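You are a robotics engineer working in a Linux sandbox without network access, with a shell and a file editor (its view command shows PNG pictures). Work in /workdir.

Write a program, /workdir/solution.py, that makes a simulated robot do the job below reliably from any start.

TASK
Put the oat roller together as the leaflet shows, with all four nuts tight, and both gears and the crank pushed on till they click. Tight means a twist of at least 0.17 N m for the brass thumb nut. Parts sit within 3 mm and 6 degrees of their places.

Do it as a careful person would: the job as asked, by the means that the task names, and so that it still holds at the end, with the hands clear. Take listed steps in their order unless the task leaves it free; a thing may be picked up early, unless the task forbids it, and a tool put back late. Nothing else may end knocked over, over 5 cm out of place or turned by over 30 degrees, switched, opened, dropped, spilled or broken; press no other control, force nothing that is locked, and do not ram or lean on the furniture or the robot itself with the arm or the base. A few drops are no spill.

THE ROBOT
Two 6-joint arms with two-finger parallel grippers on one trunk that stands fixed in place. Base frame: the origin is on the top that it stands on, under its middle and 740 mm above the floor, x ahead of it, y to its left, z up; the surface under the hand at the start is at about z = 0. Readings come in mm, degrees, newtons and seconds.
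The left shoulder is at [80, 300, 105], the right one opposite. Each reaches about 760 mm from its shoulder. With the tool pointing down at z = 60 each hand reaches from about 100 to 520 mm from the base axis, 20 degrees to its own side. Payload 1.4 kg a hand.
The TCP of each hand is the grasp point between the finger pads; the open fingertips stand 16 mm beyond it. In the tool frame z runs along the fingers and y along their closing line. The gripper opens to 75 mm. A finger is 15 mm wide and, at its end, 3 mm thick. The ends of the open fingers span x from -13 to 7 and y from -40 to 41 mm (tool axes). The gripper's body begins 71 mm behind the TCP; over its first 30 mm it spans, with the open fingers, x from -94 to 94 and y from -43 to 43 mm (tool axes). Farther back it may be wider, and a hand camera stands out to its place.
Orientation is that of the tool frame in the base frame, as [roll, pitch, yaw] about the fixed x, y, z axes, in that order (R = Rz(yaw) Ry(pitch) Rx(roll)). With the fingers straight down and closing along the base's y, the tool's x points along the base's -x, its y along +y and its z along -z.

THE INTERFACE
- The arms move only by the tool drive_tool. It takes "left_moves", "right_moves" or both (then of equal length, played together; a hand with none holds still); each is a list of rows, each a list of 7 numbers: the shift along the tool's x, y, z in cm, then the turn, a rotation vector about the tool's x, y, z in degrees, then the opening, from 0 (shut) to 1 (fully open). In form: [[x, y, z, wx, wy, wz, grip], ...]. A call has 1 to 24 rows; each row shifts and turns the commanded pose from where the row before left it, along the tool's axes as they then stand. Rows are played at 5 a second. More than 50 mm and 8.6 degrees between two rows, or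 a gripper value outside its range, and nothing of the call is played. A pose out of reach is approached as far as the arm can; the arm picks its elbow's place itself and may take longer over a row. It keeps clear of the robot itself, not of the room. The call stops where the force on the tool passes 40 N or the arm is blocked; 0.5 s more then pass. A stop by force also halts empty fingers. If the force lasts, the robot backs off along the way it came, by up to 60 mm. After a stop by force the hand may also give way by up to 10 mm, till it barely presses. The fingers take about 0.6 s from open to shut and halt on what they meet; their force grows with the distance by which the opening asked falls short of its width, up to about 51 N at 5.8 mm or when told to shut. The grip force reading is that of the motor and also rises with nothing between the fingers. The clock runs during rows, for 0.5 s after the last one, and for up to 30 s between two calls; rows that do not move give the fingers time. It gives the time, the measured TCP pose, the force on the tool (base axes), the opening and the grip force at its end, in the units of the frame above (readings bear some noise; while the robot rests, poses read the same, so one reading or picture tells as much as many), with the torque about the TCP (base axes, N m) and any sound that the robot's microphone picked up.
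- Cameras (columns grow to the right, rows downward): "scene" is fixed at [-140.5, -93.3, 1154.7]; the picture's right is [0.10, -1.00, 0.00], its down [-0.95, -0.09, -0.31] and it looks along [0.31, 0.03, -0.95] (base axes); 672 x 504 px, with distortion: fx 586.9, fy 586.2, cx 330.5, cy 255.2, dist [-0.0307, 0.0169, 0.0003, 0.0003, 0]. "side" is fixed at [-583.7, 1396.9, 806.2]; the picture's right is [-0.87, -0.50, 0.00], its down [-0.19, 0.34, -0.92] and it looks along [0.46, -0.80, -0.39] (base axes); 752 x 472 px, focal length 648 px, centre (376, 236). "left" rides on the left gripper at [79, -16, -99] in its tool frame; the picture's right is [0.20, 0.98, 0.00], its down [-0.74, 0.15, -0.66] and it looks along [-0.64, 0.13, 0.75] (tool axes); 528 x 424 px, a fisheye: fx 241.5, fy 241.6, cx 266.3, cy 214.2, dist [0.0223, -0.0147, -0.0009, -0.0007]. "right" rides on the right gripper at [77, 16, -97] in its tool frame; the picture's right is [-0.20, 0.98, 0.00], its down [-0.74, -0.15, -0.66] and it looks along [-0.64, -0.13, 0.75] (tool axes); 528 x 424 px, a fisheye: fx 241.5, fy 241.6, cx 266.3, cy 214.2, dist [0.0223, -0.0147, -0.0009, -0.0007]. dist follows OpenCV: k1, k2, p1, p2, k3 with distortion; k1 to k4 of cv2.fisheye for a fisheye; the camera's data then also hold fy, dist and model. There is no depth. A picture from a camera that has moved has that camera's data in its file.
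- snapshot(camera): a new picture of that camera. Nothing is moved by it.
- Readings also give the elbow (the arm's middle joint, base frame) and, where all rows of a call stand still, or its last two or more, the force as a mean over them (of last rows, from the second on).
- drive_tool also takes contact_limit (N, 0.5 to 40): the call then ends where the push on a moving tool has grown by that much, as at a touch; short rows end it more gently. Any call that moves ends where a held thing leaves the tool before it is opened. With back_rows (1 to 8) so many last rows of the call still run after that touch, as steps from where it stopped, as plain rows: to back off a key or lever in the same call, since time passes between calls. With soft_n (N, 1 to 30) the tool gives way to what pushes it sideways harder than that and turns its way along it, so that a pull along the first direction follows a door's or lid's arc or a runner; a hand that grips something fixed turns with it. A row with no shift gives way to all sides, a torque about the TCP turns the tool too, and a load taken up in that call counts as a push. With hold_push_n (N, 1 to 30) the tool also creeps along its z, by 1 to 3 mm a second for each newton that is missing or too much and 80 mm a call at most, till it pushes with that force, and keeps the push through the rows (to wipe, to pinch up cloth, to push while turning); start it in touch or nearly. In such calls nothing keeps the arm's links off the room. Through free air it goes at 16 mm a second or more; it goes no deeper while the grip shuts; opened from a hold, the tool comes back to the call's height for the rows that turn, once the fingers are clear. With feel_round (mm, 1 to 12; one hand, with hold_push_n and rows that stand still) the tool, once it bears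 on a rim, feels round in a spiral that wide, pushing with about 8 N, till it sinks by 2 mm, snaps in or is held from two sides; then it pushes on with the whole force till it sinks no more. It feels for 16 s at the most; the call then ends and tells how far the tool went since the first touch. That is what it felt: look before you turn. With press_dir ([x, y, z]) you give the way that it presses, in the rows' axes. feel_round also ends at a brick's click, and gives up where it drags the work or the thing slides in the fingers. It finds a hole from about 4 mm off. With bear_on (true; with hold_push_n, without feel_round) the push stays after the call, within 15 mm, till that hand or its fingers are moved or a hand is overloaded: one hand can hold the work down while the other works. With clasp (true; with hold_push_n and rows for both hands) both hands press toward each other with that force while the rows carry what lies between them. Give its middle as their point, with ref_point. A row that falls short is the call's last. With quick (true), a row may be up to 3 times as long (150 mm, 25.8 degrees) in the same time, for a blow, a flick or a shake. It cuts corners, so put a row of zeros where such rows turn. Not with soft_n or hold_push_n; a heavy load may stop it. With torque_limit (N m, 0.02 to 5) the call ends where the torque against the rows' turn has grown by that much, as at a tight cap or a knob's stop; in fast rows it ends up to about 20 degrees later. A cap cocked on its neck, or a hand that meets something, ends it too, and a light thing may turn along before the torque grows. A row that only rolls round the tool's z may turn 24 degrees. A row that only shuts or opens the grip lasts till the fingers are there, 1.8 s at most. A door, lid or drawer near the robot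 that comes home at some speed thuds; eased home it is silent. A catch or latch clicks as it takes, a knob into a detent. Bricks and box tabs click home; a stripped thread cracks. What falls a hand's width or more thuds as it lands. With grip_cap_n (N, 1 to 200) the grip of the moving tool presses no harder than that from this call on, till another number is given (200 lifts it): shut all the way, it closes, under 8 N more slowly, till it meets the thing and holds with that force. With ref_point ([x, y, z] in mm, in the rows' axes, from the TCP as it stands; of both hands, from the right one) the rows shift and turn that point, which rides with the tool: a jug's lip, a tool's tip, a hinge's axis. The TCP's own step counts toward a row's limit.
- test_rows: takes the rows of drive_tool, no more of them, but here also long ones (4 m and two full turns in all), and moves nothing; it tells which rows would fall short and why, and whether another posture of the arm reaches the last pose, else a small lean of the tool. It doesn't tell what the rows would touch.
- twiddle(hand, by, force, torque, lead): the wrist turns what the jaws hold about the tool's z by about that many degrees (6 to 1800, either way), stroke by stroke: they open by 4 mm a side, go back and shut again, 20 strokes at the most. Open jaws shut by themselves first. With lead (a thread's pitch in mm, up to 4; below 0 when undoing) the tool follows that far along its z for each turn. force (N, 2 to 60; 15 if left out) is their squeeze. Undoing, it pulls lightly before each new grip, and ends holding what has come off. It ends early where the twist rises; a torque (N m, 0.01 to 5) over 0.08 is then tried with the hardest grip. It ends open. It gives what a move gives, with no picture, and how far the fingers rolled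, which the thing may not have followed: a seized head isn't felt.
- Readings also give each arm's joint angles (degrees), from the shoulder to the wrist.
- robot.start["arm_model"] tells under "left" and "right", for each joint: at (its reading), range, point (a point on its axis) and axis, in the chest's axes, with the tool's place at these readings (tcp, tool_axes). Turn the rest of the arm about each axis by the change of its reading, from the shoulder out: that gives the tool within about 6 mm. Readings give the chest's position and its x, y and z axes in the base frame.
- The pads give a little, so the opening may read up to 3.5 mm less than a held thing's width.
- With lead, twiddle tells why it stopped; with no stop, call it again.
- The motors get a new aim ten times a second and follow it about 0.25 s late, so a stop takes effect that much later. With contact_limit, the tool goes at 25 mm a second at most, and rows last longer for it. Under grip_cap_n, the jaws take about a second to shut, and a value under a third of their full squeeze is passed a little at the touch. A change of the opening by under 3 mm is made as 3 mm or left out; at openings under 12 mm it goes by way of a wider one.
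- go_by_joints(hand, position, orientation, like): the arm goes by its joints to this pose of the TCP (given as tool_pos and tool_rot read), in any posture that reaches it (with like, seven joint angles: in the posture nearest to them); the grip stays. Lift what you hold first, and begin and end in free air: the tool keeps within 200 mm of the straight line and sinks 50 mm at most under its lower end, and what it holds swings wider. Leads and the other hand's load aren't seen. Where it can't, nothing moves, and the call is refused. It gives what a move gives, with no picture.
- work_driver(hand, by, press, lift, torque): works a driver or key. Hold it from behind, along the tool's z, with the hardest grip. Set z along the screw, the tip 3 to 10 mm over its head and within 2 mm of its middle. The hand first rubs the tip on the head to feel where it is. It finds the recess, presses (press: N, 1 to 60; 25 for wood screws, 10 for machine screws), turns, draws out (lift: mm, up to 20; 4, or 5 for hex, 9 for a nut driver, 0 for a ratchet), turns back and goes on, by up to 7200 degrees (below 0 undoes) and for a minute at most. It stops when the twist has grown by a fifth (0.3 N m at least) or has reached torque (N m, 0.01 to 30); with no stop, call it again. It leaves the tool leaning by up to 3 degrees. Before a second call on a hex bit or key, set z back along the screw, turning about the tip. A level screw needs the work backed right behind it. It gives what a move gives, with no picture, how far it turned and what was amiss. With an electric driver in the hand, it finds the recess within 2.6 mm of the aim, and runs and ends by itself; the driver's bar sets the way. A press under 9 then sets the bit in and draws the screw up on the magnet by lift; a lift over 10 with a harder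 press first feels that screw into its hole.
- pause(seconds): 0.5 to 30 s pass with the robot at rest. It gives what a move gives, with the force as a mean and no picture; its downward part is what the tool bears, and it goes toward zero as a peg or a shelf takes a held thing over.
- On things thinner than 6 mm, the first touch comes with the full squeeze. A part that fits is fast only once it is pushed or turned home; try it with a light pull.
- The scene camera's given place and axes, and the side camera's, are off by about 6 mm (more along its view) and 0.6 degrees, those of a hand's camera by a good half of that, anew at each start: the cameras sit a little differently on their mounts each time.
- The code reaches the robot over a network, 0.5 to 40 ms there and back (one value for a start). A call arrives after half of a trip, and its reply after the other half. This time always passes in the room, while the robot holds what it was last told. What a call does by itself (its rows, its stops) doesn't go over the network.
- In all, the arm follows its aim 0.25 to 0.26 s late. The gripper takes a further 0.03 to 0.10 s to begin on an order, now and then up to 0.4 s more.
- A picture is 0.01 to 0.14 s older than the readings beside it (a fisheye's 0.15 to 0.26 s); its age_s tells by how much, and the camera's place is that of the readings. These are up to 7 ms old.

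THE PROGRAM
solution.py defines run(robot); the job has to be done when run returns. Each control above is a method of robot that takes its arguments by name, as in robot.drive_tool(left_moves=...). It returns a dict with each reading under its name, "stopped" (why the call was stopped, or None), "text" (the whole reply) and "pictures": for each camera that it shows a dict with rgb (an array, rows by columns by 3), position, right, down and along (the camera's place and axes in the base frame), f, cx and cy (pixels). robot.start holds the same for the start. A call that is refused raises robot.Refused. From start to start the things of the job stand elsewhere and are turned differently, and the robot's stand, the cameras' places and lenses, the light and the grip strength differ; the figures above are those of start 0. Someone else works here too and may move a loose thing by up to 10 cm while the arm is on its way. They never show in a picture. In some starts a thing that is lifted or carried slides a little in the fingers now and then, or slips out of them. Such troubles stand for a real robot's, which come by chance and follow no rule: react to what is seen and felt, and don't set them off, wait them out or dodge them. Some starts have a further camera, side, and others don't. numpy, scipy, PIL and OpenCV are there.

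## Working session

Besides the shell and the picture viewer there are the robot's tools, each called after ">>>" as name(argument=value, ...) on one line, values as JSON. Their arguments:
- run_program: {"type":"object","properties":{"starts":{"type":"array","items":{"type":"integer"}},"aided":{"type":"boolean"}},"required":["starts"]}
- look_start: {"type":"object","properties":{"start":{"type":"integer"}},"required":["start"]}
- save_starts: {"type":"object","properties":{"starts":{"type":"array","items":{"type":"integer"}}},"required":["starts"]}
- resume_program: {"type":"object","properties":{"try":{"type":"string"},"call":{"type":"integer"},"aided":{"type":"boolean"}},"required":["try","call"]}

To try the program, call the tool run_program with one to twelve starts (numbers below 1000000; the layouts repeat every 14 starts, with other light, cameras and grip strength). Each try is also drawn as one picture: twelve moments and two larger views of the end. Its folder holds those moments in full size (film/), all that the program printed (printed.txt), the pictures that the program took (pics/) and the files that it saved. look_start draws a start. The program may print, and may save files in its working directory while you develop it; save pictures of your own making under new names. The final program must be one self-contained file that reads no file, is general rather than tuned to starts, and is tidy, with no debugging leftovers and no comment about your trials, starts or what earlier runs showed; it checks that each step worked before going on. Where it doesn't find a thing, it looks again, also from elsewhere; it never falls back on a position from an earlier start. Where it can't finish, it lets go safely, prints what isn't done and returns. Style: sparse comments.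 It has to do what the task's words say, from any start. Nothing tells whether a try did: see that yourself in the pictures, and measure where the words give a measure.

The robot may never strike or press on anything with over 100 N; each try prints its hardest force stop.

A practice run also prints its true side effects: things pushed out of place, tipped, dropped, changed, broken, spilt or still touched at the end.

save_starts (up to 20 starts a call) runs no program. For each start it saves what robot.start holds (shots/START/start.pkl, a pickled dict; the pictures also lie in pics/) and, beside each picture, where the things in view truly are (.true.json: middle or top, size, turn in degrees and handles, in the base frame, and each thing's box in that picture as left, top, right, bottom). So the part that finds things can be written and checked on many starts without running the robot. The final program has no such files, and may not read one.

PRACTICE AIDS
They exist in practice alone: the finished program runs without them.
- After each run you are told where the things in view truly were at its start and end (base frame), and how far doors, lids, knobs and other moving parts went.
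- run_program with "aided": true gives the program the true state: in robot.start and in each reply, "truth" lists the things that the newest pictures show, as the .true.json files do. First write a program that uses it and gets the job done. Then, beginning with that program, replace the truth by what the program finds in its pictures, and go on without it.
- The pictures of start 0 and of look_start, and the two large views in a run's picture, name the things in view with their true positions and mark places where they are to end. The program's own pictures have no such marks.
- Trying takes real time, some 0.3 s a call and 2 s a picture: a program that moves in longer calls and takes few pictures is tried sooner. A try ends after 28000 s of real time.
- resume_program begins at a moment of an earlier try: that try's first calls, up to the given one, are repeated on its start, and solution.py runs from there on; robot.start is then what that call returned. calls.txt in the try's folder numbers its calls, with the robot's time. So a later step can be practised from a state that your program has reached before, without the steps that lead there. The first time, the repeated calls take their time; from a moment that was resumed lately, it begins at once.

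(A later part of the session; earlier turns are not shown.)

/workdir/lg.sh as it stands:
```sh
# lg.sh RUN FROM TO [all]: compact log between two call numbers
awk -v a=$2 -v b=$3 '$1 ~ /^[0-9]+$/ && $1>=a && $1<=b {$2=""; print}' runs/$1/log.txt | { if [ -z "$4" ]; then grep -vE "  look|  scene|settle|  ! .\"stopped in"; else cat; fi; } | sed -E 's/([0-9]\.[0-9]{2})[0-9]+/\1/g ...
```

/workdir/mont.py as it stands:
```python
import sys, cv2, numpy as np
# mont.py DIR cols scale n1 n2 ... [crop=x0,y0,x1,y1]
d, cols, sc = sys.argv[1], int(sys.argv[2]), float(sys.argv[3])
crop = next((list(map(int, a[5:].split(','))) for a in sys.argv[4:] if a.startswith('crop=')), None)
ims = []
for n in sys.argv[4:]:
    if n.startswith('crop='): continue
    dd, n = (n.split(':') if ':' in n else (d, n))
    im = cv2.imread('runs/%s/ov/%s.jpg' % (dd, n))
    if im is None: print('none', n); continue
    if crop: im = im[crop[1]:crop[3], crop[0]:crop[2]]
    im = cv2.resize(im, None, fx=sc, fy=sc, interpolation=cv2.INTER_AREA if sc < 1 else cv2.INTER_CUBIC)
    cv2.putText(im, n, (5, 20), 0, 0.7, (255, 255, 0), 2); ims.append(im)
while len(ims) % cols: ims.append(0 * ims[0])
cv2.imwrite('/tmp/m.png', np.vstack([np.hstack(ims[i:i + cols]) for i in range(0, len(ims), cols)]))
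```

```bash
cd /workdir && sh lg.sh 022_start50 620 769 | grep -vE "^[0-9]+ +(in hand|closed)" | head -50; python3 mont.py 022_start50 3 0.75 585 587 598 600 crop=150,100,900,700
```

```text
622  FETCH crank [5.7] [2.0, 2.0, 2.0]
622  PICK crank right [122. 65. 11.] tool z [ 0. 0. -1.] x [-0.99 -0.14 -0. ] centre [ 40. -0. -55.] cost 1.0 5.7 6
630  CARRY crank 3.3 tool z [ 0.01 -0. -1. ]
637  bite (0, 0) left 9.2 of 13 F [-3.72 0.88 -1.74] [-0.06 -0.04 0.05] off [ 0.1 0.1 0. 9.2 0.5 -0.5]
638  slide 0 F [-2.13 -0.08 -1.62] [-0.03 -0.02 0.03] off [ 0.1 0.1 0.2 2.8 0.5 -0.3] None
641  MISFIT crank 0.31
643  MISFIT crank 0.48 [ 9.2 0.6 2.6 40.8] [-40.7 -0. 2.6 9.2 0.5 -0.3]
643  PRESS crank right 1.41 [ 0.31 0.93 -0.21] 9.23
647  push 8 F 2.7 [ 1.17 -3.27 2.69] [-0.31 0.19 0.03] off [-0.5 2.36 2.3 ] 0.9 False
648  push 16 F 2.1 [ 0.08 -2.22 4.61] [-0.54 0.3 0.13] off [-1.28 4.28 1.87] 1.1 False
649  push 24 F -0.1 [-0.51 0.26 3.75] [-0.26 0.09 0.07] off [-2.41 6.71 2.02] 1.5 False
650  push 32 F 3.0 [ 1.08 -3.49 3.5 ] [-0.36 0.2 0.1 ] off [-2.7 8.63 1.92] 1.7 False
651  push 40 F 6.6 [-2.62 -6.13 5.59] [-0.46 0.24 0.04] off [-3.2 10.06 2.04] 2.1 False
652  push 48 F 15.5 [ -1.73 -15.75 2.43] [-0.44 0.22 0.02] off [-3.3 11.26 2.11] 1.9 False
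655  MISFIT crank 0.18
657  MISFIT crank 0.34
658  TRUTH differs ['crank [ 344. -249.]']
658  find crank --
658  PRESS crank right 1.48 [ 0.29 0.87 -0.41] 4.61
662  push 8 F 0.0 [ 0.04 -0.04 0.5 ] [-0.02 0.02 0.01] off [-0.28 1.79 3.61] 1.3 False
663  push 16 F 1.1 [ 1.63 -1.68 -0.95] [-0.02 0.01 0. ] off [-2.11 5.47 5.02] 2.2 False
664  push 24 F 0.0 [-0.41 0.09 0.39] [-0.01 -0.02 -0.01] off [-2.36 9.58 10.19] 3.4 False
665  push 32 F 2.7 [ 0.7 -3.03 -0.13] [-0.03 0.01 0.03] off [-1.24 11.78 15.23] 4.7 False
666  push 40 F 3.2 [-1.2 -2.98 1.11] [-0.08 0.02 0.02] off [-1.52 14.6 20.84] 6.4 False
667  push 48 F 1.7 [ 1.12 -2.21 -0.84] [-0.02 0. 0. ] off [-3.41 19.25 20.96] 6.7 False
670  MISFIT crank 0.18
672  MISFIT crank 0.48 [23.9 3.4 7.9 78.7] [-78.3 -6.8 5.1 23.9 0.6 3.3]
672  PRESS crank right 1.51 [ 0.29 0.87 -0.41] 23.86
676  push 8 F 1.0 [ 1.02 -1.43 -0.85] [-0.02 0.01 0.02] off [0.22 2.33 3.96] 0.8 False
677  push 16 F 1.1 [ 1.16 -1.58 -0.91] [ 0. 0.03 -0.02] off [-1. 5.45 6.34] 2.1 False
678  push 24 F 0.7 [ 0.76 -1. -1.19] [-0.03 0.01 -0.02] off [-1.34 8.93 11.11] 3.2 False
679  push 32 F 0.4 [ 0.93 -0.71 -0.97] [ 0.01 0.02 -0.03] off [-3.02 11.44 15.24] 4.6 False
680  push 40 F 0.2 [-0.31 -0.09 -0.35] [-0.01 0.02 0. ] off [-3.62 14.24 18.86] 5.9 False
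681  push 48 F 0.4 [ 0.24 -0.55 -0.04] [ 0.02 0.02 -0.01] off [-4.29 16.01 22.9 ] 7.0 False
684  MISFIT crank 0.21
686  MISFIT crank 0.30
687  TRUTH differs ['crank [ 344. -249.]']
687  find crank --
688  TRUTH base [ 432. -166.] -108
688  STEP OK fit crank clock 1418.7
689  TRUTH differs ['crank [ 344. -249.]']
689  FETCH hopper [1.8, 2.4] [1.0, 1.0, 1.0]
689  PICK hopper right [244. 24. 0.] tool z [ 0.42 0.49 -0.77] x [-0.5 -0.58 -0.64] centre [ 0. 44.5 71.5] cost 0.53 1.81 6
701  CARRY hopper 0.4 tool z [ 0.25 0.6 -0.76]
712  bite (0, 0) left 6.8 of 11 F [ 0.61 -0.01 2.21] [-0.01 0.04 -0.03] off [-0.2 -0.2 -0.1 1.2 -0.5 6.8]
713  slide 0 F [1.9 1.01 2.35] [-0.09 0.11 -0.05] off [-0.2 -0.1 -0.2 1.9 -0.1 -0. ] None
716  MISFIT hopper 0.88 [0.4 1.5 0.2 0.2] [-0.2 -0.1 0. 1.5 -0.2 0.4]
717  TRUTH base [ 432. -166.] -108 hop[ 0. -0. 150.]179
717  STEP OK fit hopper clock 1467.1
718  TRUTH differs ['crank [ 344. -249.]']
```

View /tmp/m.png

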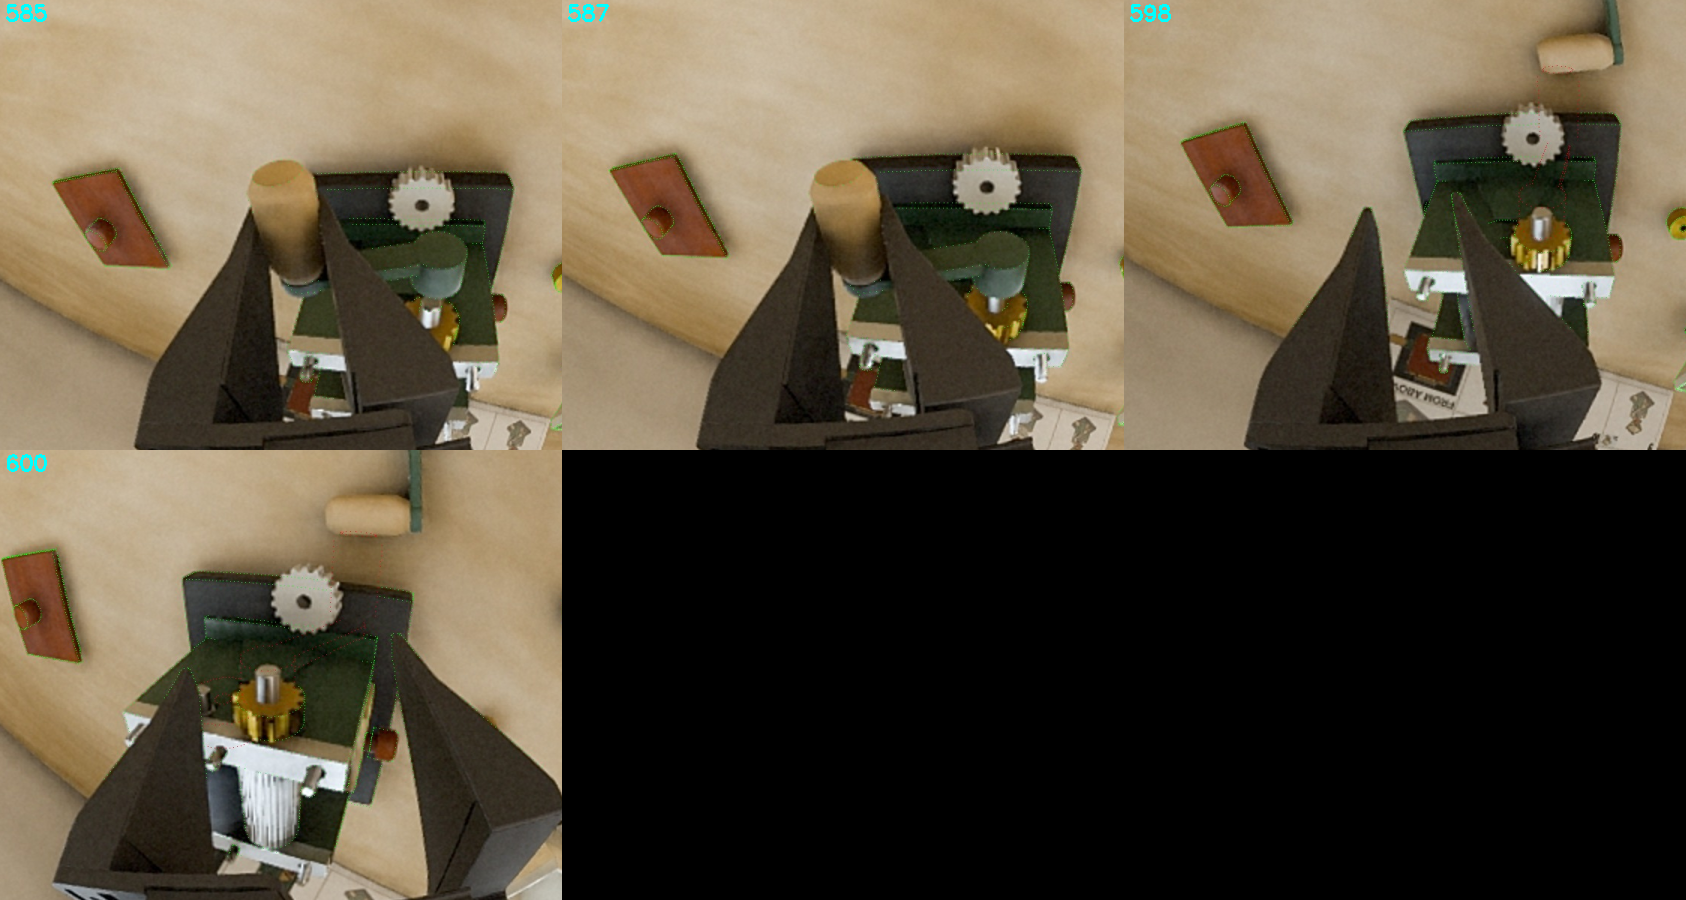

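```bash
cd /workdir && sh lg.sh 022_start43 446 1011 | grep -vE "^[0-9]+ +(in hand|closed|over|pressed|drawn|CARRY)" | cut -c1-130 | head -48; sh lg.sh 022_start43 446 1011 | grep -c RELAY; python3 -c "
import cv2
im=cv2.imread('runs/022_start43/film.png'); print(im.shape)"; ls runs/022_start43/film
```

```text
446  FETCH white gear [] [5.3, 5.4, 5.5]
446  RELAY white gear [ -57. -102. 6.] 15 3 None
446  RELAY white gear [ -57. -102. 6.] 15 0 [172. -96.]
446  PICK white gear right [ -57. -102. -0.] tool z [-0. 0. -1.] x [ 0.87 -0.5 -0. ] centre [0. 0. 9.] cost 0.3 0.87 6
447  TROUBLE Trouble('no clear way for the right arm')
448  FETCH white gear [] [5.3, 5.4, 5.5]
448  RELAY white gear [ -57. -102. 6.] 15 3 None
448  RELAY white gear [ -57. -102. 6.] 15 0 [172. -96.]
448  PICK white gear right [ -57. -102. -0.] tool z [-0. 0. -1.] x [ 0.87 -0.5 -0. ] centre [0. 0. 7.5] cost 0.0 0.9 6
448  TROUBLE Trouble('no clear way for the right arm')
449  FETCH white gear [] [5.2, 5.4, 5.5]
449  RELAY white gear [ -57. -102. 6.] 15 3 None
449  RELAY white gear [ -57. -102. 6.] 15 0 [172. -96.]
449  PICK white gear right [ -57. -102. -0.] tool z [ 0.18 0.18 -0.97] x [0.68 0.68 0.26] centre [0. 0. 9.] cost 0.37 1.07 6
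449  TROUBLE Trouble('no clear way for the right arm')
450  FETCH white gear [] [5.3, 5.4, 5.5]
450  RELAY white gear [ -57. -102. 6.] 15 3 None
450  RELAY white gear [ -57. -102. 6.] 15 0 [172. -96.]
450  PICK white gear right [ -57. -102. -0.] tool z [ 0.25 0.43 -0.87] x [-0.43 -0.75 -0.5 ] centre [0. 0. 9.] cost 0.6 1.48 6
450  TROUBLE Trouble('no clear way for the right arm')
451  FETCH white gear [] [5.3, 5.4, 5.5]
451  RELAY white gear [ -57. -102. 6.] 15 3 None
451  RELAY white gear [ -57. -102. 6.] 15 0 [196. -96.]
451  PICK white gear right [ -57. -102. -0.] tool z [ 0.43 0.25 -0.87] x [0.75 0.43 0.5 ] centre [0. 0. 9.] cost 0.6 1.63 6
451  TROUBLE Trouble('no clear way for the right arm')
452  FETCH white gear [] [5.3, 5.4, 5.5]
452  RELAY white gear [ -57. -102. 6.] 15 3 None
452  RELAY white gear [ -57. -102. 6.] 15 0 [196. -96.]
452  PICK white gear right [ -57. -102. -0.] tool z [-0. 0. -1.] x [ 0.87 -0.5 -0. ] centre [0. 0. 9.] cost 1.1 1.67 6
452  TROUBLE Trouble('no clear way for the right arm')
452  STEP FAILED fit white gear ~~~~~~~~~^^^^^^^^^^^^^^^^^
453  FETCH brass gear [] [4.6, 4.6, 5.4]
453  RELAY brass gear [48. 94. 6.] 15 3 None
453  RELAY brass gear [48. 94. 6.] 15 0 [172. -96.]
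453  PICK brass gear right [48. 94. -0.] tool z [-0.13 0.22 -0.97] x [ 0.48 -0.84 -0.26] centre [0. 0. 9.] cost 0.37 1.01 6
469  FETCH brass gear [] [4.6, 4.6, 5.4]
469  RELAY brass gear [172. -95. 6.] 16 3 None
469  RELAY brass gear [172. -95. 6.] 16 0 [-20. 120.]
469  PICK brass gear right [172. -95. -0.] tool z [ 0.13 0.22 -0.97] x [-0.48 -0.84 -0.26] centre [0. 0. 9.] cost 0.37 0.98 6
487  FETCH brass gear [] [4.6, 4.6, 5.4]
487  RELAY brass gear [-21. 122. 6.] 16 3 None
487  RELAY brass gear [-21. 122. 6.] 16 0 [172. -96.]
487  PICK brass gear left [-21. 122. -0.] tool z [-0. -0.26 -0.97] x [-0. 0.97 -0.26] centre [0. 0. 9.] cost 0.37 1.02 6
507  FETCH brass gear [] [4.6, 4.6, 5.4]
507  RELAY brass gear [172. -98. 6.] 16 3 None
507  RELAY brass gear [172. -98. 6.] 16 0 [-20. 120.]
507  PICK brass gear right [172. -98. -0.] tool z [ 0.13 0.22 -0.97] x [-0.48 -0.84 -0.26] centre [0. 0. 9.] cost 0.37 0.98 6
527  FETCH brass gear [] [4.6, 4.7, 5.4]
74
(1000, 1280, 3)
00_0s.png
01_224s.png
02_534s.png
03_891s.png
04_1120s.png
05_1426s.png
06_1855s.png
07_2157s.png
08_2384s.png
09_2619s.png
10_2820s.png
11_3052s.png
```

```bash
cd /workdir && sh lg.sh 022_start49 18 308 | grep -vE "^[0-9]+ +(in hand|closed|over|pressed|drawn|CARRY)" | cut -c1-170 | head -70
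```

```text
18  find base [ 699. -115.] 41 0.23
18  STEP OK survey clock 63.6
19  ROUTE 11.6 [38, 47, 104, 80] from [ 699.69 -115.12 41.6 ] to [344.25 -23.05 128.04] 2.6 2.4 ['hopper', 'nut']
19  RELAY hopper [ 421. -102. 38.] 15 0 [ 436. -456.]
19  PICK hopper right [ 421. -102. 0.] tool z [ 0.43 0.26 -0.87] x [-0.74 -0.46 -0.5 ] centre [52.5 0. 71.5] cost 0.5 1.29 6
36  ROUTE 10.3 [38, 47, 104, 97] from [ 705.19 -115.52 41.67] to [340.15 -46.1 98.24] 2.5 2.4 ['nut']
36  RELAY nut [318. -55. 10.] 16 0 [ -20. -120.]
36  PICK nut right [318. -55. 0.] tool z [ 0.18 0.18 -0.97] x [-0.68 -0.68 -0.26] centre [ 0. 0. 11.] cost 0.37 0.83 6
53  ROUTE 8.8 [38, 47, 104, 97] from [ 705.34 -115.62 41.69] to [340.28 -46.32 98.26] 2.5 2.4 []
53  PICK base right [ 705. -116. -0.] tool z [ 0.82 -0.27 -0.5 ] x [-0.48 0.16 -0.86] centre [-39. 42. 100.] cost 1.19 3.18 6
64  lift 16 5.8 [0.39 3.55 5.65] [ -3.46 -4.51 -14.82] [ 0.14 -0.18 -0.03] 0.9
65  lift 19 5.8 [0.78 5.97 6.48] [ -1.12 -0.73 -12.4 ] [0.09 0.15 0.06] 1.4
66  lift 22 5.8 [1.98 9.81 9.12] [ 4.81 3.06 -16.91] [-0.05 0.06 -0.02] 2.2
67  ! [' the force on the tool passed its limit at 40 N (the readings are from after the stop); the commanded pose is now the measured one']
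67  hauled 5.8 [ 91.24 -43.3 -0.98] [11.2 4.9 -4.4] [-0.24 0.04 -0.08] 9.9  the force on the tool passed its limit at 40 N (the readings are from after the stop); the com
71  after [ 686.84 -104.15 36.34] [ 687.1 -104.06 37.52] 0.72 planned [593.53 -68.55 28.35] stud [-39. 42.] step [-36.84 114.2 ]
72  GONE white gear False 0.12 [ 353. -359. 6.]
73  find white gear --
75  find white gear [ 353. -359.] 0 1.00
75  ROUTE 9.0 [41, 43, 103, 37, 80] from [ 687.5 -104.45 37.47] to [332.48 -5.25 101.35] 2.5 2.4 []
75  PICK base right [ 687. -104. 0.] tool z [ 0.7 0.09 -0.71] x [-0.7 -0.09 -0.71] centre [-39. 42. 100.] cost 0.67 2.46 6
82  lift 16 5.8 [0.09 3.96 5.06] [ 1.53 -0.39 -13.45] [-0.03 -0.09 -0.03] 0.8
83  lift 19 5.8 [0.59 3.97 5.96] [ 6.6 2.31 -12.65] [-0.11 0.05 -0.03] 1.0
84  lift 22 5.8 [0.79 4.39 7.04] [ 3.06 0.28 -16.28] [-0.11 0.06 0. ] 1.2
85  lift 25 5.8 [2.5 6.93 9.08] [ 8.26 3.24 -14.46] [-0.19 0.17 -0.08] 1.9
86  ! [' the force on the tool passed its limit at 40 N (the readings are from after the stop); the commanded pose is now the measured one']
86  hauled 5.8 [117.25 -12.76 -1.45] [ 0.4 -1.1 -11.2] [ 0.02 -0.2 0. ] 4.1  the force on the tool passed its limit at 40 N (the readings are from after the stop); the co
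90  after [ 686.86 -100.1 34.64] [ 687.29 -101.23 35.86] 0.61 planned [570.1 -84.83 37.2 ] stud [-39. 42.] step [-81.65 87.94]
91  ROUTE 9.1 [41, 43, 105, 104, 93] from [ 687.49 -101.37 35.84] to [336.55 -52.99 95.4 ] 2.5 2.4 []
91  PICK base right [ 687. -101. 0.] tool z [ 0.7 0.07 -0.71] x [-0.7 -0.07 -0.71] centre [-39. 42. 100.] cost 0.67 2.59 6
98  lift 16 5.8 [0.1 3.97 5.13] [ 5.43 1.34 -10.77] [-0.14 0.05 -0.07] 1.1
99  lift 19 5.8 [0.29 3.97 5.95] [ -6.75 -3.74 -18.64] [ 0.03 -0.25 -0.03] 1.0
100  lift 22 5.8 [1.08 4.29 7.05] [ -8.1 -4.86 -21.95] [ 0. -0.1 -0.05] 1.1
101  lift 25 5.8 [2.27 6.22 8.61] [ 11.59 4.7 -13.75] [-0.21 0.21 0.02] 1.6
102  ! [' the force on the tool passed its limit at 40 N (the readings are from after the stop); the commanded pose is now the measured one']
102  hauled 5.8 [116.79 -16.79 -1.24] [ 1. -1.6 -10.2] [ 0.01 -0.21 -0.03] 4.4  the force on the tool passed its limit at 40 N (the readings are from after the stop); the
106  after [686.99 -98.17 33.51] [687.69 -98.89 34.53] 0.55 planned [570.69 -79.22 35.73] stud [-39. 42.] step [-81.65 87.94]
107  ROUTE 8.2 [41, 43, 106, 101] from [687.85 -98.97 34.51] to [342.82 -47.96 96.31] 2.5 2.4 []
107  PICK base right [688. -99. -0.] tool z [ 0.58 0.4 -0.71] x [-0.58 -0.4 -0.71] centre [-39. 42. 100.] cost 0.67 2.75 6
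118  lift 16 5.8 [0.41 2.36 5.49] [ -4.54 -4.22 -18.58] [ 0.17 -0.2 0.06] 0.6
119  lift 19 5.8 [1.02 2.18 6.58] [ -1. -2.19 -17.01] [ 0.01 -0.12 0.02] 0.8
120  lift 22 5.8 [1.13 3.1 7.46] [ -1.62 -2.83 -19.13] [-0.02 -0.01 0.03] 1.1
121  lift 25 5.8 [2.99 9. 9.42] [ 15.82 4.17 -13.57] [-0.17 0.03 0. ] 2.6
122  ! [' the force on the tool passed its limit at 40 N (the readings are from after the stop); the commanded pose is now the measured one']
122  hauled 5.8 [118.01 -17.71 -1.34] [ 2.5 0.3 -10. ] [ 0.17 0.1 -0.01] 3.6  the force on the tool passed its limit at 40 N (the readings are from after the stop); the c
126  after [688.03 -92.87 31.65] [688.82 -95.74 31.37] 0.67 planned [570.73 -72.4 34.51] stud [-39. 42.] step [-81.65 87.94]
127  ROUTE 9.2 [44, 106, 101, 80] from [688.87 -94.93 31.45] to [353.75 -23.57 136.43] 2.8 2.4 []
127  PICK base right [689. -95. 0.] tool z [ 0.6 0.37 -0.71] x [-0.6 -0.37 -0.71] centre [-39. 42. 100.] cost 0.67 2.64 6
138  lift 16 5.8 [0.8 1.76 5.3 ] [ -5.21 -1.71 -18.55] [ 0.07 -0.28 -0.02] 0.5
139  lift 19 5.8 [0.94 2.28 6.24] [ 0.28 -0.22 -18.65] [ 0.03 -0.12 0.04] 1.1
140  lift 22 5.8 [1.43 2.5 7.05] [ 1.27 -0.14 -17.56] [-0.06 -0.07 -0.05] 1.1
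141  lift 25 5.8 [2.45 4.25 9.51] [ 10.99 3.14 -15.9 ] [-0.02 0.16 0.01] 1.7
142  ! [' the force on the tool passed its limit at 40 N (the readings are from after the stop); the commanded pose is now the measured one']
142  hauled 5.8 [118.76 22.47 -1.62] [ -1.6 0.8 -10.7] [ 0.16 -0.16 0.02] 11.5  the force on the tool passed its limit at 40 N (the readings are from after the stop); the
146  after [688.8 -92.2 30.39] [689.32 -94.58 30.42] 0.66 planned [ 572.19 -100.56 44.74] stud [-39. 42.] step [-111.17 45.19]
147  ROUTE 8.5 [41, 49, 104, 98] from [689.32 -93.76 30.52] to [338.22 -32.22 102.99] 2.6 2.4 []
147  PICK base right [689. -94. 0.] tool z [ 0.61 0.36 -0.71] x [-0.61 -0.36 -0.71] centre [-39. 42. 100.] cost 0.67 3.08 6
159  lift 16 5.8 [0.36 2.86 5.66] [ -8.49 -5.48 -17.08] [ 0.1 -0.22 0.03] 0.7
160  lift 19 5.8 [0.98 2.88 6.74] [ -4.69 -3.6 -18.55] [ 0.02 -0.18 -0.01] 0.8
161  lift 22 5.8 [2.7 5.56 9.18] [ -7.09 -3.66 -20.74] [-0.01 -0.09 0. ] 1.6
162  ! [' the force on the tool passed its limit at 40 N (the readings are from after the stop); the commanded pose is now the measured one']
162  hauled 5.8 [114.82 -28.47 -1.55] [ 1.7 -0.3 -8.4] [0.24 0.17 0.07] 4.3  the force on the tool passed its limit at 40 N (the readings are from after the stop); the co
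166  after [688.36 -88.94 28.61] [688.97 -91.15 28.74] 0.66 planned [574.11 -58.68 30.49] stud [-39. 42.] step [-81.65 87.94]
167  ROUTE 8.5 [44, 43, 104, 97] from [689. -90.54 28.8 ] to [340.62 -44.92 96.25] 2.5 2.4 []
167  PICK base right [689. -91. 0.] tool z [ 0.62 0.34 -0.71] x [-0.62 -0.34 -0.71] centre [-39. 42. 100.] cost 0.67 2.92 6
174  lift 16 5.8 [0.67 1.76 5.78] [ 6.46 1.76 -10.08] [-0.1 0.06 -0.01] 0.4
175  lift 19 5.8 [0.98 2.37 6.65] [ -4. -2.76 -17.64] [ 0.07 -0.2 0.04] 0.6
176  lift 22 5.8 [1.39 2.58 7.52] [ -0.58 -1.1 -16.74] [ 0.02 -0.1 -0.01] 0.7
177  lift 25 5.8 [3.02 5.84 9.73] [ 3.09 0.84 -17.81] [-0.12 0.03 -0.01] 1.7
178  ! [' the force on the tool passed its limit at 40 N (the readings are from after the stop); the commanded pose is now the measured one']
```

```bash
cd /workdir && for s in 42 43 46 47 50 52 53; do echo "== $s"; awk '/STEP OK bring_base/{f=1} /FETCH box/{f=0} f' runs/022_start$s/log.txt | grep -E "bite|slide|MISFIT|TROUBLE|PRESS|push|TRUTH base|GONE" | sed -E 's/([0-9]\.[0-9]{2})[0-9]+/\1/g; s/stopped in row.*/CONTACT/; s/\] \[[-0-9. ]*\] off/] off/' | awk '{$2="";print}' | cut -c1-120; done
```

```text
== 42
100  bite (0, 0) left 98.3 of 104.0 F [ 0.13 0.56 -0.62] off [-0. -0. -0. -0.7 -0.2 98.3]
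101  slide 0 F [-0.5 2.8 -3.9] off [ 0.1 -0.3 -0.3 -0.2 -1.2 90.1] CONTACT
103  slide 1 F [-0.9 0.4 -0.3] off [-0.5 0.1 0.1 -0.3 -0.3 90.5] CONTACT
106  slide 2 F [ 0.64 -1.36 -1.51] off [ 0.4 -0.5 0.3 0.2 -0.6 2.7] None
108  slide 0 F [-1.2 3.7 -1.7] off [ 0.6 0. 0.2 0.3 -0.5 1.6] CONTACT
110  slide 1 F [ 0.9 -2.1 0.1] off [ 0.2 0.3 0.3 -0.2 1.2 2.2] CONTACT
113  slide 2 F [-0.8 2.6 -2.8] off [-0.1 0.2 0.2 0.9 0.1 2.7] CONTACT
115  slide 3 F [-0.8 3.4 -2.3] off [-0.1 0.7 0.3 -0.3 -0.8 2.5] CONTACT
117  slide 4 F [-0.7 2. -1.7] off [ 0.3 0.5 0.3 -0.4 1.3 2. ] CONTACT
120  slide 5 F [ 0.02 -1.99 6.68] off [0.3 0.1 0.2 0.8 0.1 1.8] None
122  slide 6 F [-0.8 0.9 -0.3] off [ 0.2 0.6 0.6 -0.4 1.6 2.4] CONTACT
125  MISFIT frame 0.8 [1.5 1.5 0.3 0.6] [-0.3 0.1 0.5 -0.3 -1.4 1.5]
126  TRUTH base [258. -80.] 61 fra[-45.3 1.2 61. ]-180
149  bite (0, 0) left 99.0 of 104.0 F [ 0.68 -0.57 0.65] off [ 0.2 0. 0. -0. 0.6 99. ]
150  slide 0 F [-0.8 1.5 -4.9] off [ 0.5 -0.2 -0.1 0. 1.6 96.4] CONTACT
152  slide 1 F [ 0.08 0.36 -2.01] off [ 0.2 -0.2 -0.1 0.1 1.4 1.7] None
154  slide 0 F [-1.4 2. -0.7] off [-0.3 0.1 -0. 1. 0.6 1.3] CONTACT
157  MISFIT frame 0.65 [1.8 1.1 0.1 0.4] [-0. 0.1 0.4 0.7 0.9 1.8]
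158  TRUTH base [258. -80.] 61 fra[-45.3 1.2 61. ]-180 fra[45.7 0.2 61. ]0
== 43
110  bite (0, 0) left 104.8 of 104.0 F [-1.27 -2.21 11.98] off [ 1. -0.5 0.3 -0.1 3.3 104.8]
118  bite (0, 0) left 98.4 of 104.0 F [ 0.72 -4.67 2.92] off [ 0. -0.1 -0.2 -0.7 0.5 98.4]
119  slide 0 F [ 0.4 1.4 -4.5] off [-0.6 -0.3 -0.4 0.1 -2. 86.5] CONTACT
121  slide 1 F [ 0.74 -0.89 -1.73] off [-0.2 -0.2 -0. 0.8 -1.8 4.6] None
123  slide 0 F [-0.27 -1.14 1.7 ] off [ 0.2 0.1 -0. 0.3 -1.6 1.4] None
126  MISFIT frame 0.79 [0.9 1.9 0.3 0.4] [-0.1 0.3 0.3 -0.2 -1.9 0.9]
127  TRUTH base [309. 79.] -76 fra[46.1 -1.2 61. ]0
167  bite (0, 0) left 97.7 of 104.0 F [1.04 4.84 2.36] off [ 0.2 0.2 0.1 -0.5 1.1 97.7]
168  slide 0 F [ 0. -1.4 -5.1] off [ 0.9 0.4 0.3 -0.8 3.6 92.6] CONTACT
170  slide 1 F [-0.9 -2. -3.5] off [ 0.8 -0. 0.5 -1.1 2.3 88. ] CONTACT
173  slide 2 F [ 1.38 0.81 -1.12] off [ 0. -0.4 -0.2 -0. 2.7 3.6] None
175  slide 0 F [0.17 1.46 6.5 ] off [-0.1 -0.2 -0.1 -0.2 2.8 0.6] CONTACT
178  MISFIT frame 0.58 [1.3 3. 0.1 0.6] [ 0.1 -0.1 -0.6 -1.3 2.7 1.3]
178  PRESS frame left 1.25 [ 0.14 -0.16 -0.98] 1.27
183  push 5 F 5.0 [-1.68 1.47 4.96] off [-0.91 1.3 0. ] 0.4 False
184  push 10 F 8.6 [-1.09 0.61 8.58] off [-0.8 1.63 -0.31] 0.4 False
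187  MISFIT frame 0.84 [0.5 1.4 0.1 0.1] [-0. -0.1 -0. -1.3 0.6 0.5]
188  TRUTH base [309. 79.] -76 fra[46.1 -1.2 61. ]0 fra[-44.6 -1.2 61. ]-180
== 46
107  bite (0, 0) left 99.7 of 104.0 F [ 0.66 -1.39 1.96] off [ 0.1 0.2 0. 0.8 0.7 99.7]
108  slide 0 F [-0.27 -0.05 -1.89] off [ 0.1 0.2 0.1 0.5 -0.3 4.8] None
110  slide 0 F [-1.06 -2.18 4.92] off [ 0.1 0.3 0. 1.5 -0.2 1. ] CONTACT
113  MISFIT frame 0.76 [1.2 1.9 0.4 0.4] [ 0.3 0.2 -0.1 1.1 1.5 1.2]
114  TRUTH base [ 235. -102.] 82 fra[47.4 0.6 61. ]-1
160  bite (0, 0) left 98.7 of 104.0 F [1.38 0.95 1.97] off [-0.1 -0.1 -0. -0.4 -0.7 98.7]
161  slide 0 F [ 0.42 0.46 -1.9 ] off [-0. 0. -0.1 0.7 -0.8 3.2] None
163  slide 0 F [-0.5 -0.4 -0.8] off [-0. 0.2 -0. 1.4 -0.4 1.4] CONTACT
166  MISFIT frame 0.71 [1.4 1.4 0.1 0.1] [-0.1 0.1 0. 1. -0.9 1.4]
167  TRUTH base [ 235. -102.] 82 fra[47.4 0.6 61. ]-1 fra[-46.7 1.5 61. ]-180
== 47
36  bite (0, 0) left 99.1 of 104.0 F [2.32 1.69 2.62] off [-0.2 -0.1 0. 0.4 -1.1 99.1]
37  slide 0 F [-2.2 -1.9 -5.5] off [ 0.2 -0.1 0.2 0. -0.7 89.5] CONTACT
39  slide 1 F [-1.9 -0.8 -2.2] off [-0.2 -0.2 -0.2 1.5 -0. 90.4] CONTACT
42  slide 2 F [-0.3 -0.9 -4.7] off [-0.4 0.1 -0.4 0.3 -0.4 89.9] CONTACT
44  slide 3 F [-0.8 -2.5 -5.6] off [ 0.2 0.1 0.2 0.2 0.5 89.6] CONTACT
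46  slide 4 F [1.8 1.6 1.6] off [ 0.2 -0.1 0. 1.2 0.9 90.7] CONTACT
49  slide 5 F [1.8 1.8 1.7] off [-0.6 -0.3 -0.1 0.6 -0.3 90.8] CONTACT
51  slide 6 F [-0.6 -2.4 -2.4] off [ 0.2 0.1 0.3 -0.5 -0.5 90.2] CONTACT
54  slide 0 F [-1. -0.9 0.1] off [-0. 0.7 -0.3 0.2 -1.1 0.9] CONTACT
57  MISFIT frame 0.68 [1.7 2.3 0.2 0.3] [-0.2 0.1 0.1 1.2 -1.9 1.7]
58  TRUTH base [322. -45.] -84 fra[46.2 -0.8 61. ]0
96  bite (0, 0) left 100.4 of 104.0 F [-0.56 -0.11 -0.18] off [ 0. -0.2 -0. -0.8 0.1 100.4]
97  slide 0 F [-0.29 -0.32 -2.44] off [ 0.1 -0.2 -0. -0.4 1.4 5.4] None
99  slide 0 F [-1.57 -2.55 -1.02] off [ 0.2 -0.1 0.1 1. 1.9 1.2] None
102  MISFIT frame 0.69 [1.6 1.7 0.1 0.1] [ 0.1 -0. -0. 1.1 1.3 1.6]
103  TRUTH base [322. -45.] -84 fra[46.2 -0.8 61. ]0 fra[-47.3 -0.1 61. ]-180
== 50
125  bite (0, 0) left 98.8 of 104.0 F [0.96 0.15 0.59] off [-0. -0.2 -0.1 0.7 -0.6 98.8]
126  slide 0 F [1.99 0.84 0.56] off [ 0.2 -0.2 -0. -0.3 -0.9 1.5] None
128  slide 0 F [-0.6 0.2 -0.3] off [0.5 0.3 0. 0.4 0.3 1.1] CONTACT
131  MISFIT frame 0.79 [1.5 2.3 0.3 0.3] [-0.2 0.2 0.1 1.4 -1.9 1.5]
132  TRUTH base [ 430. -168.] -109 fra[46.8 -0.8 61. ]0
151  bite (0, 0) left 99.1 of 104.0 F [ 0.56 -0.49 0.49] off [ 0. 0. 0.1 -0.7 0.5 99.1]
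152  slide 0 F [-0.5 1. -4.3] off [ 0.8 -0.2 -0.1 0.5 2.3 94.5] CONTACT
154  slide 1 F [ 0.7 0.9 -6.4] off [ 1.1 -0.5 -0.1 0.5 2.7 91.2] CONTACT
157  slide 2 F [-0.8 1.7 -2.4] off [ 0.2 0.3 -0.2 0.6 1.3 88.5] CONTACT
159  slide 3 F [-2.9 5.4 -6.6] off [ 0.7 -0.1 -0.1 -0.7 2.3 84.5] CONTACT
161  slide 4 F [ 0.5 -0.3 -2.8] off [ 0.2 -0. 0.1 0.8 2.1 45.3] CONTACT
164  slide 5 F [ 1.52 -1.23 -1.94] off [-1.1 0.3 -0.3 0.3 -0.4 3.7] None
166  slide 0 F [-0.9 1. -0.6] off [-0.9 0.5 -0.3 1.1 -0.7 1. ] CONTACT
169  MISFIT frame 0.8 [1.4 1.9 0.2 1.1] [-0.1 -0.1 -1.1 0.1 1.9 1.4]
170  TRUTH base [ 430. -168.] -109 fra[46.8 -0.8 61. ]0 fra[-46.5 -0.1 61. ]179
== 52
175  bite (0, 0) left 105.7 of 104.0 F [-1.76 -2.07 11.43] off [ -1. 1. 0.1 -0.7 -3.4 105.7]
185  bite (0, 0) left 99.7 of 104.0 F [ 0.07 -4.27 2.87] off [ 0.1 -0.3 0. 0.2 0.5 99.7]
186  slide 0 F [-0.4 1.3 -2.7] off [-0.2 -0.3 -0. 1.5 0.3 91.1] CONTACT
188  slide 1 F [-0.9 1.4 -2.1] off [ 0.5 -0.5 0.2 1.5 -0.3 91.3] CONTACT
191  slide 2 F [-1.4 3.7 -3. ] off [-0.6 0.4 -0. 1.1 -0.4 91.3] CONTACT
193  slide 3 F [-0.3 2.2 -3.4] off [ 0.3 -0.6 0. 1.3 0.4 90.3] CONTACT
195  slide 4 F [ 0.5 3.4 -4.2] off [ 0.4 0.4 0. 0.5 0.7 89.8] CONTACT
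198  slide 5 F [-0.4 1.8 -3.3] off [-0.6 -0.4 0.3 1.6 0.3 91.2] CONTACT
200  slide 6 F [ 0.2 2.1 -3. ] off [-0.3 -0.4 0.2 0.9 -1. 90.8] CONTACT
203  slide 0 F [-0.8 -0.89 6. ] off [-0.8 0.5 0.1 1.3 1.7 2.5] None
205  slide 1 F [ 1. 2.6 -1.8] off [-0.3 0.3 0. 1.2 1.8 3.4] CONTACT
208  slide 2 F [ 0. 1.8 -2.5] off [ 1. 0.5 -0.8 0.5 2.5 2.4] CONTACT
210  slide 3 F [-1.5 1.7 -0.7] off [ 0.2 -0. -0.3 0.9 2.1 1.6] CONTACT
213  MISFIT frame 0.88 [2.1 3. 0.2 2.1] [-0.1 -0.2 -2.1 -0.2 3. 2.1]
213  PRESS frame right 1.22 [ 0.07 0.2 -0.98] 2.09
218  push 5 F 10.9 [ 0.47 1.82 10.91] off [-1.43 0.05 1.98] 0.1 False
219  push 10 F 12.1 [-0.49 -1.29 12.13] off [-1.58 0.11 1.66] 0.3 False
222  MISFIT frame 0.89 [1.9 0.9 0.1 1.1] [ 0.1 0.1 -1.1 0.2 0.8 1.9]
223  TRUTH base [223. -90.] 81 fra[46.4 1.3 61. ]-2
264  bite (0, 0) left 99.9 of 104.0 F [0.53 2.22 2.43] off [-0.1 -0.1 -0.2 0.9 -0.2 99.9]
265  slide 0 F [-0.1 -0.9 -4. ] off [-0.4 0.1 -0.2 1. -1.4 88.5] CONTACT
267  slide 1 F [ 1.2 -0.1 -2.6] off [-0.1 0. -0.1 0.3 0.2 88.8] CONTACT
270  slide 2 F [ 1.4 -1. -3.9] off [-2.2 -0.6 0.1 0.6 -1.2 88.7] CONTACT
272  slide 3 F [ 2.2 -2.6 -5.3] off [ 0.6 0.4 0.1 0.3 1.1 88.2] CONTACT
274  slide 4 F [ 1. -0.34 -1.87] off [-0.2 -0.5 -0.2 1. -0.6 2.9] None
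276  slide 0 F [-0.8 -1.5 -2.2] off [ 0.3 -0.1 -0.3 1.5 0.1 1.8] CONTACT
278  slide 1 F [-0.4 -0.3 -1.2] off [-0.2 0.1 -0. 1.4 0.6 2.3] CONTACT
281  slide 2 F [-0.1 -1.5 -1.5] off [-0.7 -0.2 0. 1.2 -0.9 2.1] CONTACT
283  slide 3 F [ 0.5 2.3 -0.4] off [ 0. 0.4 -0. 0.7 0.4 1.8] CONTACT
285  slide 4 F [-0.3 -0.2 -0.8] off [ 0. 0.2 -0.1 0.7 0.5 1.7] CONTACT
288  slide 5 F [-0.97 1.17 8.32] off [ 0.1 0.2 -0.1 0.4 -0. 1.5] CONTACT
291  MISFIT frame 0.71 [1.6 1. 0.2 0.2] [ 0.2 -0. -0.1 0.9 -0.5 1.6]
292  TRUTH base [223. -90.] 81 fra[46.4 1.3 61. ]-2 fra[-46.7 0.7 61. ]-180
== 53
155  bite (0, 0) left 99.3 of 104.0 F [ 1.16 -1.01 0.5 ] off [-0.2 0. -0.3 -0.7 0.2 99.3]
156  slide 0 F [-0.7 0.9 -5.4] off [ 0.3 0.4 -0.5 -1. 2.8 34.1] CONTACT
158  slide 1 F [-1.1 3. -5.3] off [ 1. -0.1 -0.3 -0.3 2.7 25.8] CONTACT
161  slide 2 F [-0.2 0.3 -4.4] off [ 0.6 0.5 -0.2 0.5 1.4 18. ] CONTACT
163  slide 3 F [ 1.54 -0.53 -1.53] off [ 0.6 -0.1 0. 0.5 2.4 3.6] None
165  slide 0 F [-0.9 1.4 -2. ] off [ 0.3 -0. 0. 2.4 1.1 1.1] CONTACT
168  MISFIT frame 0.7 [1.2 2.9 0.7 0.7] [ 0.7 0. -0.3 1. 2.7 1.2]
168  PRESS frame right 1.31 [ 0.21 0.04 -0.98] 1.17
173  push 5 F 7.1 [2.13 0.79 7.14] off [-0.78 -1. 0.92] 0.3 False
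174  push 10 F 10.1 [ 1.72 1.03 10.06] off [-1.18 -1.22 0.32] 0.4 False
177  MISFIT frame 0.79 [1.4 1.2 0. 0.1] [ 0. -0. 0. 1. 0.7 1.4]
178  TRUTH base [ 397. -185.] -107 fra[-46.8 -0.7 61. ]-180
215  bite (0, 0) left 99.1 of 104.0 F [2.52 1.2 2.68] off [-0.1 0. 0. 0.8 -0.1 99.1]
216  slide 0 F [ 0.28 1.11 -1.77] off [ 0.1 0.2 -0.2 0.9 0. 4.4] None
218  slide 0 F [0.56 2.19 1.87] off [-0.1 0.5 -0.1 1.2 -0.1 1.2] None
221  MISFIT frame 0.72 [1.6 2.1 0.3 0.3] [-0.3 -0.1 -0.2 1.1 -1.8 1.6]
222  TRUTH base [ 397. -185.] -107 fra[-46.8 -0.7 61. ]-180 fra[47.1 -0.2 61. ]0
```

```bash
cd /workdir && python3 mont.py x 2 0.8 022_start42:191 022_start42:203 022_start46:209 022_start47:145
```

```text
(no output)
```

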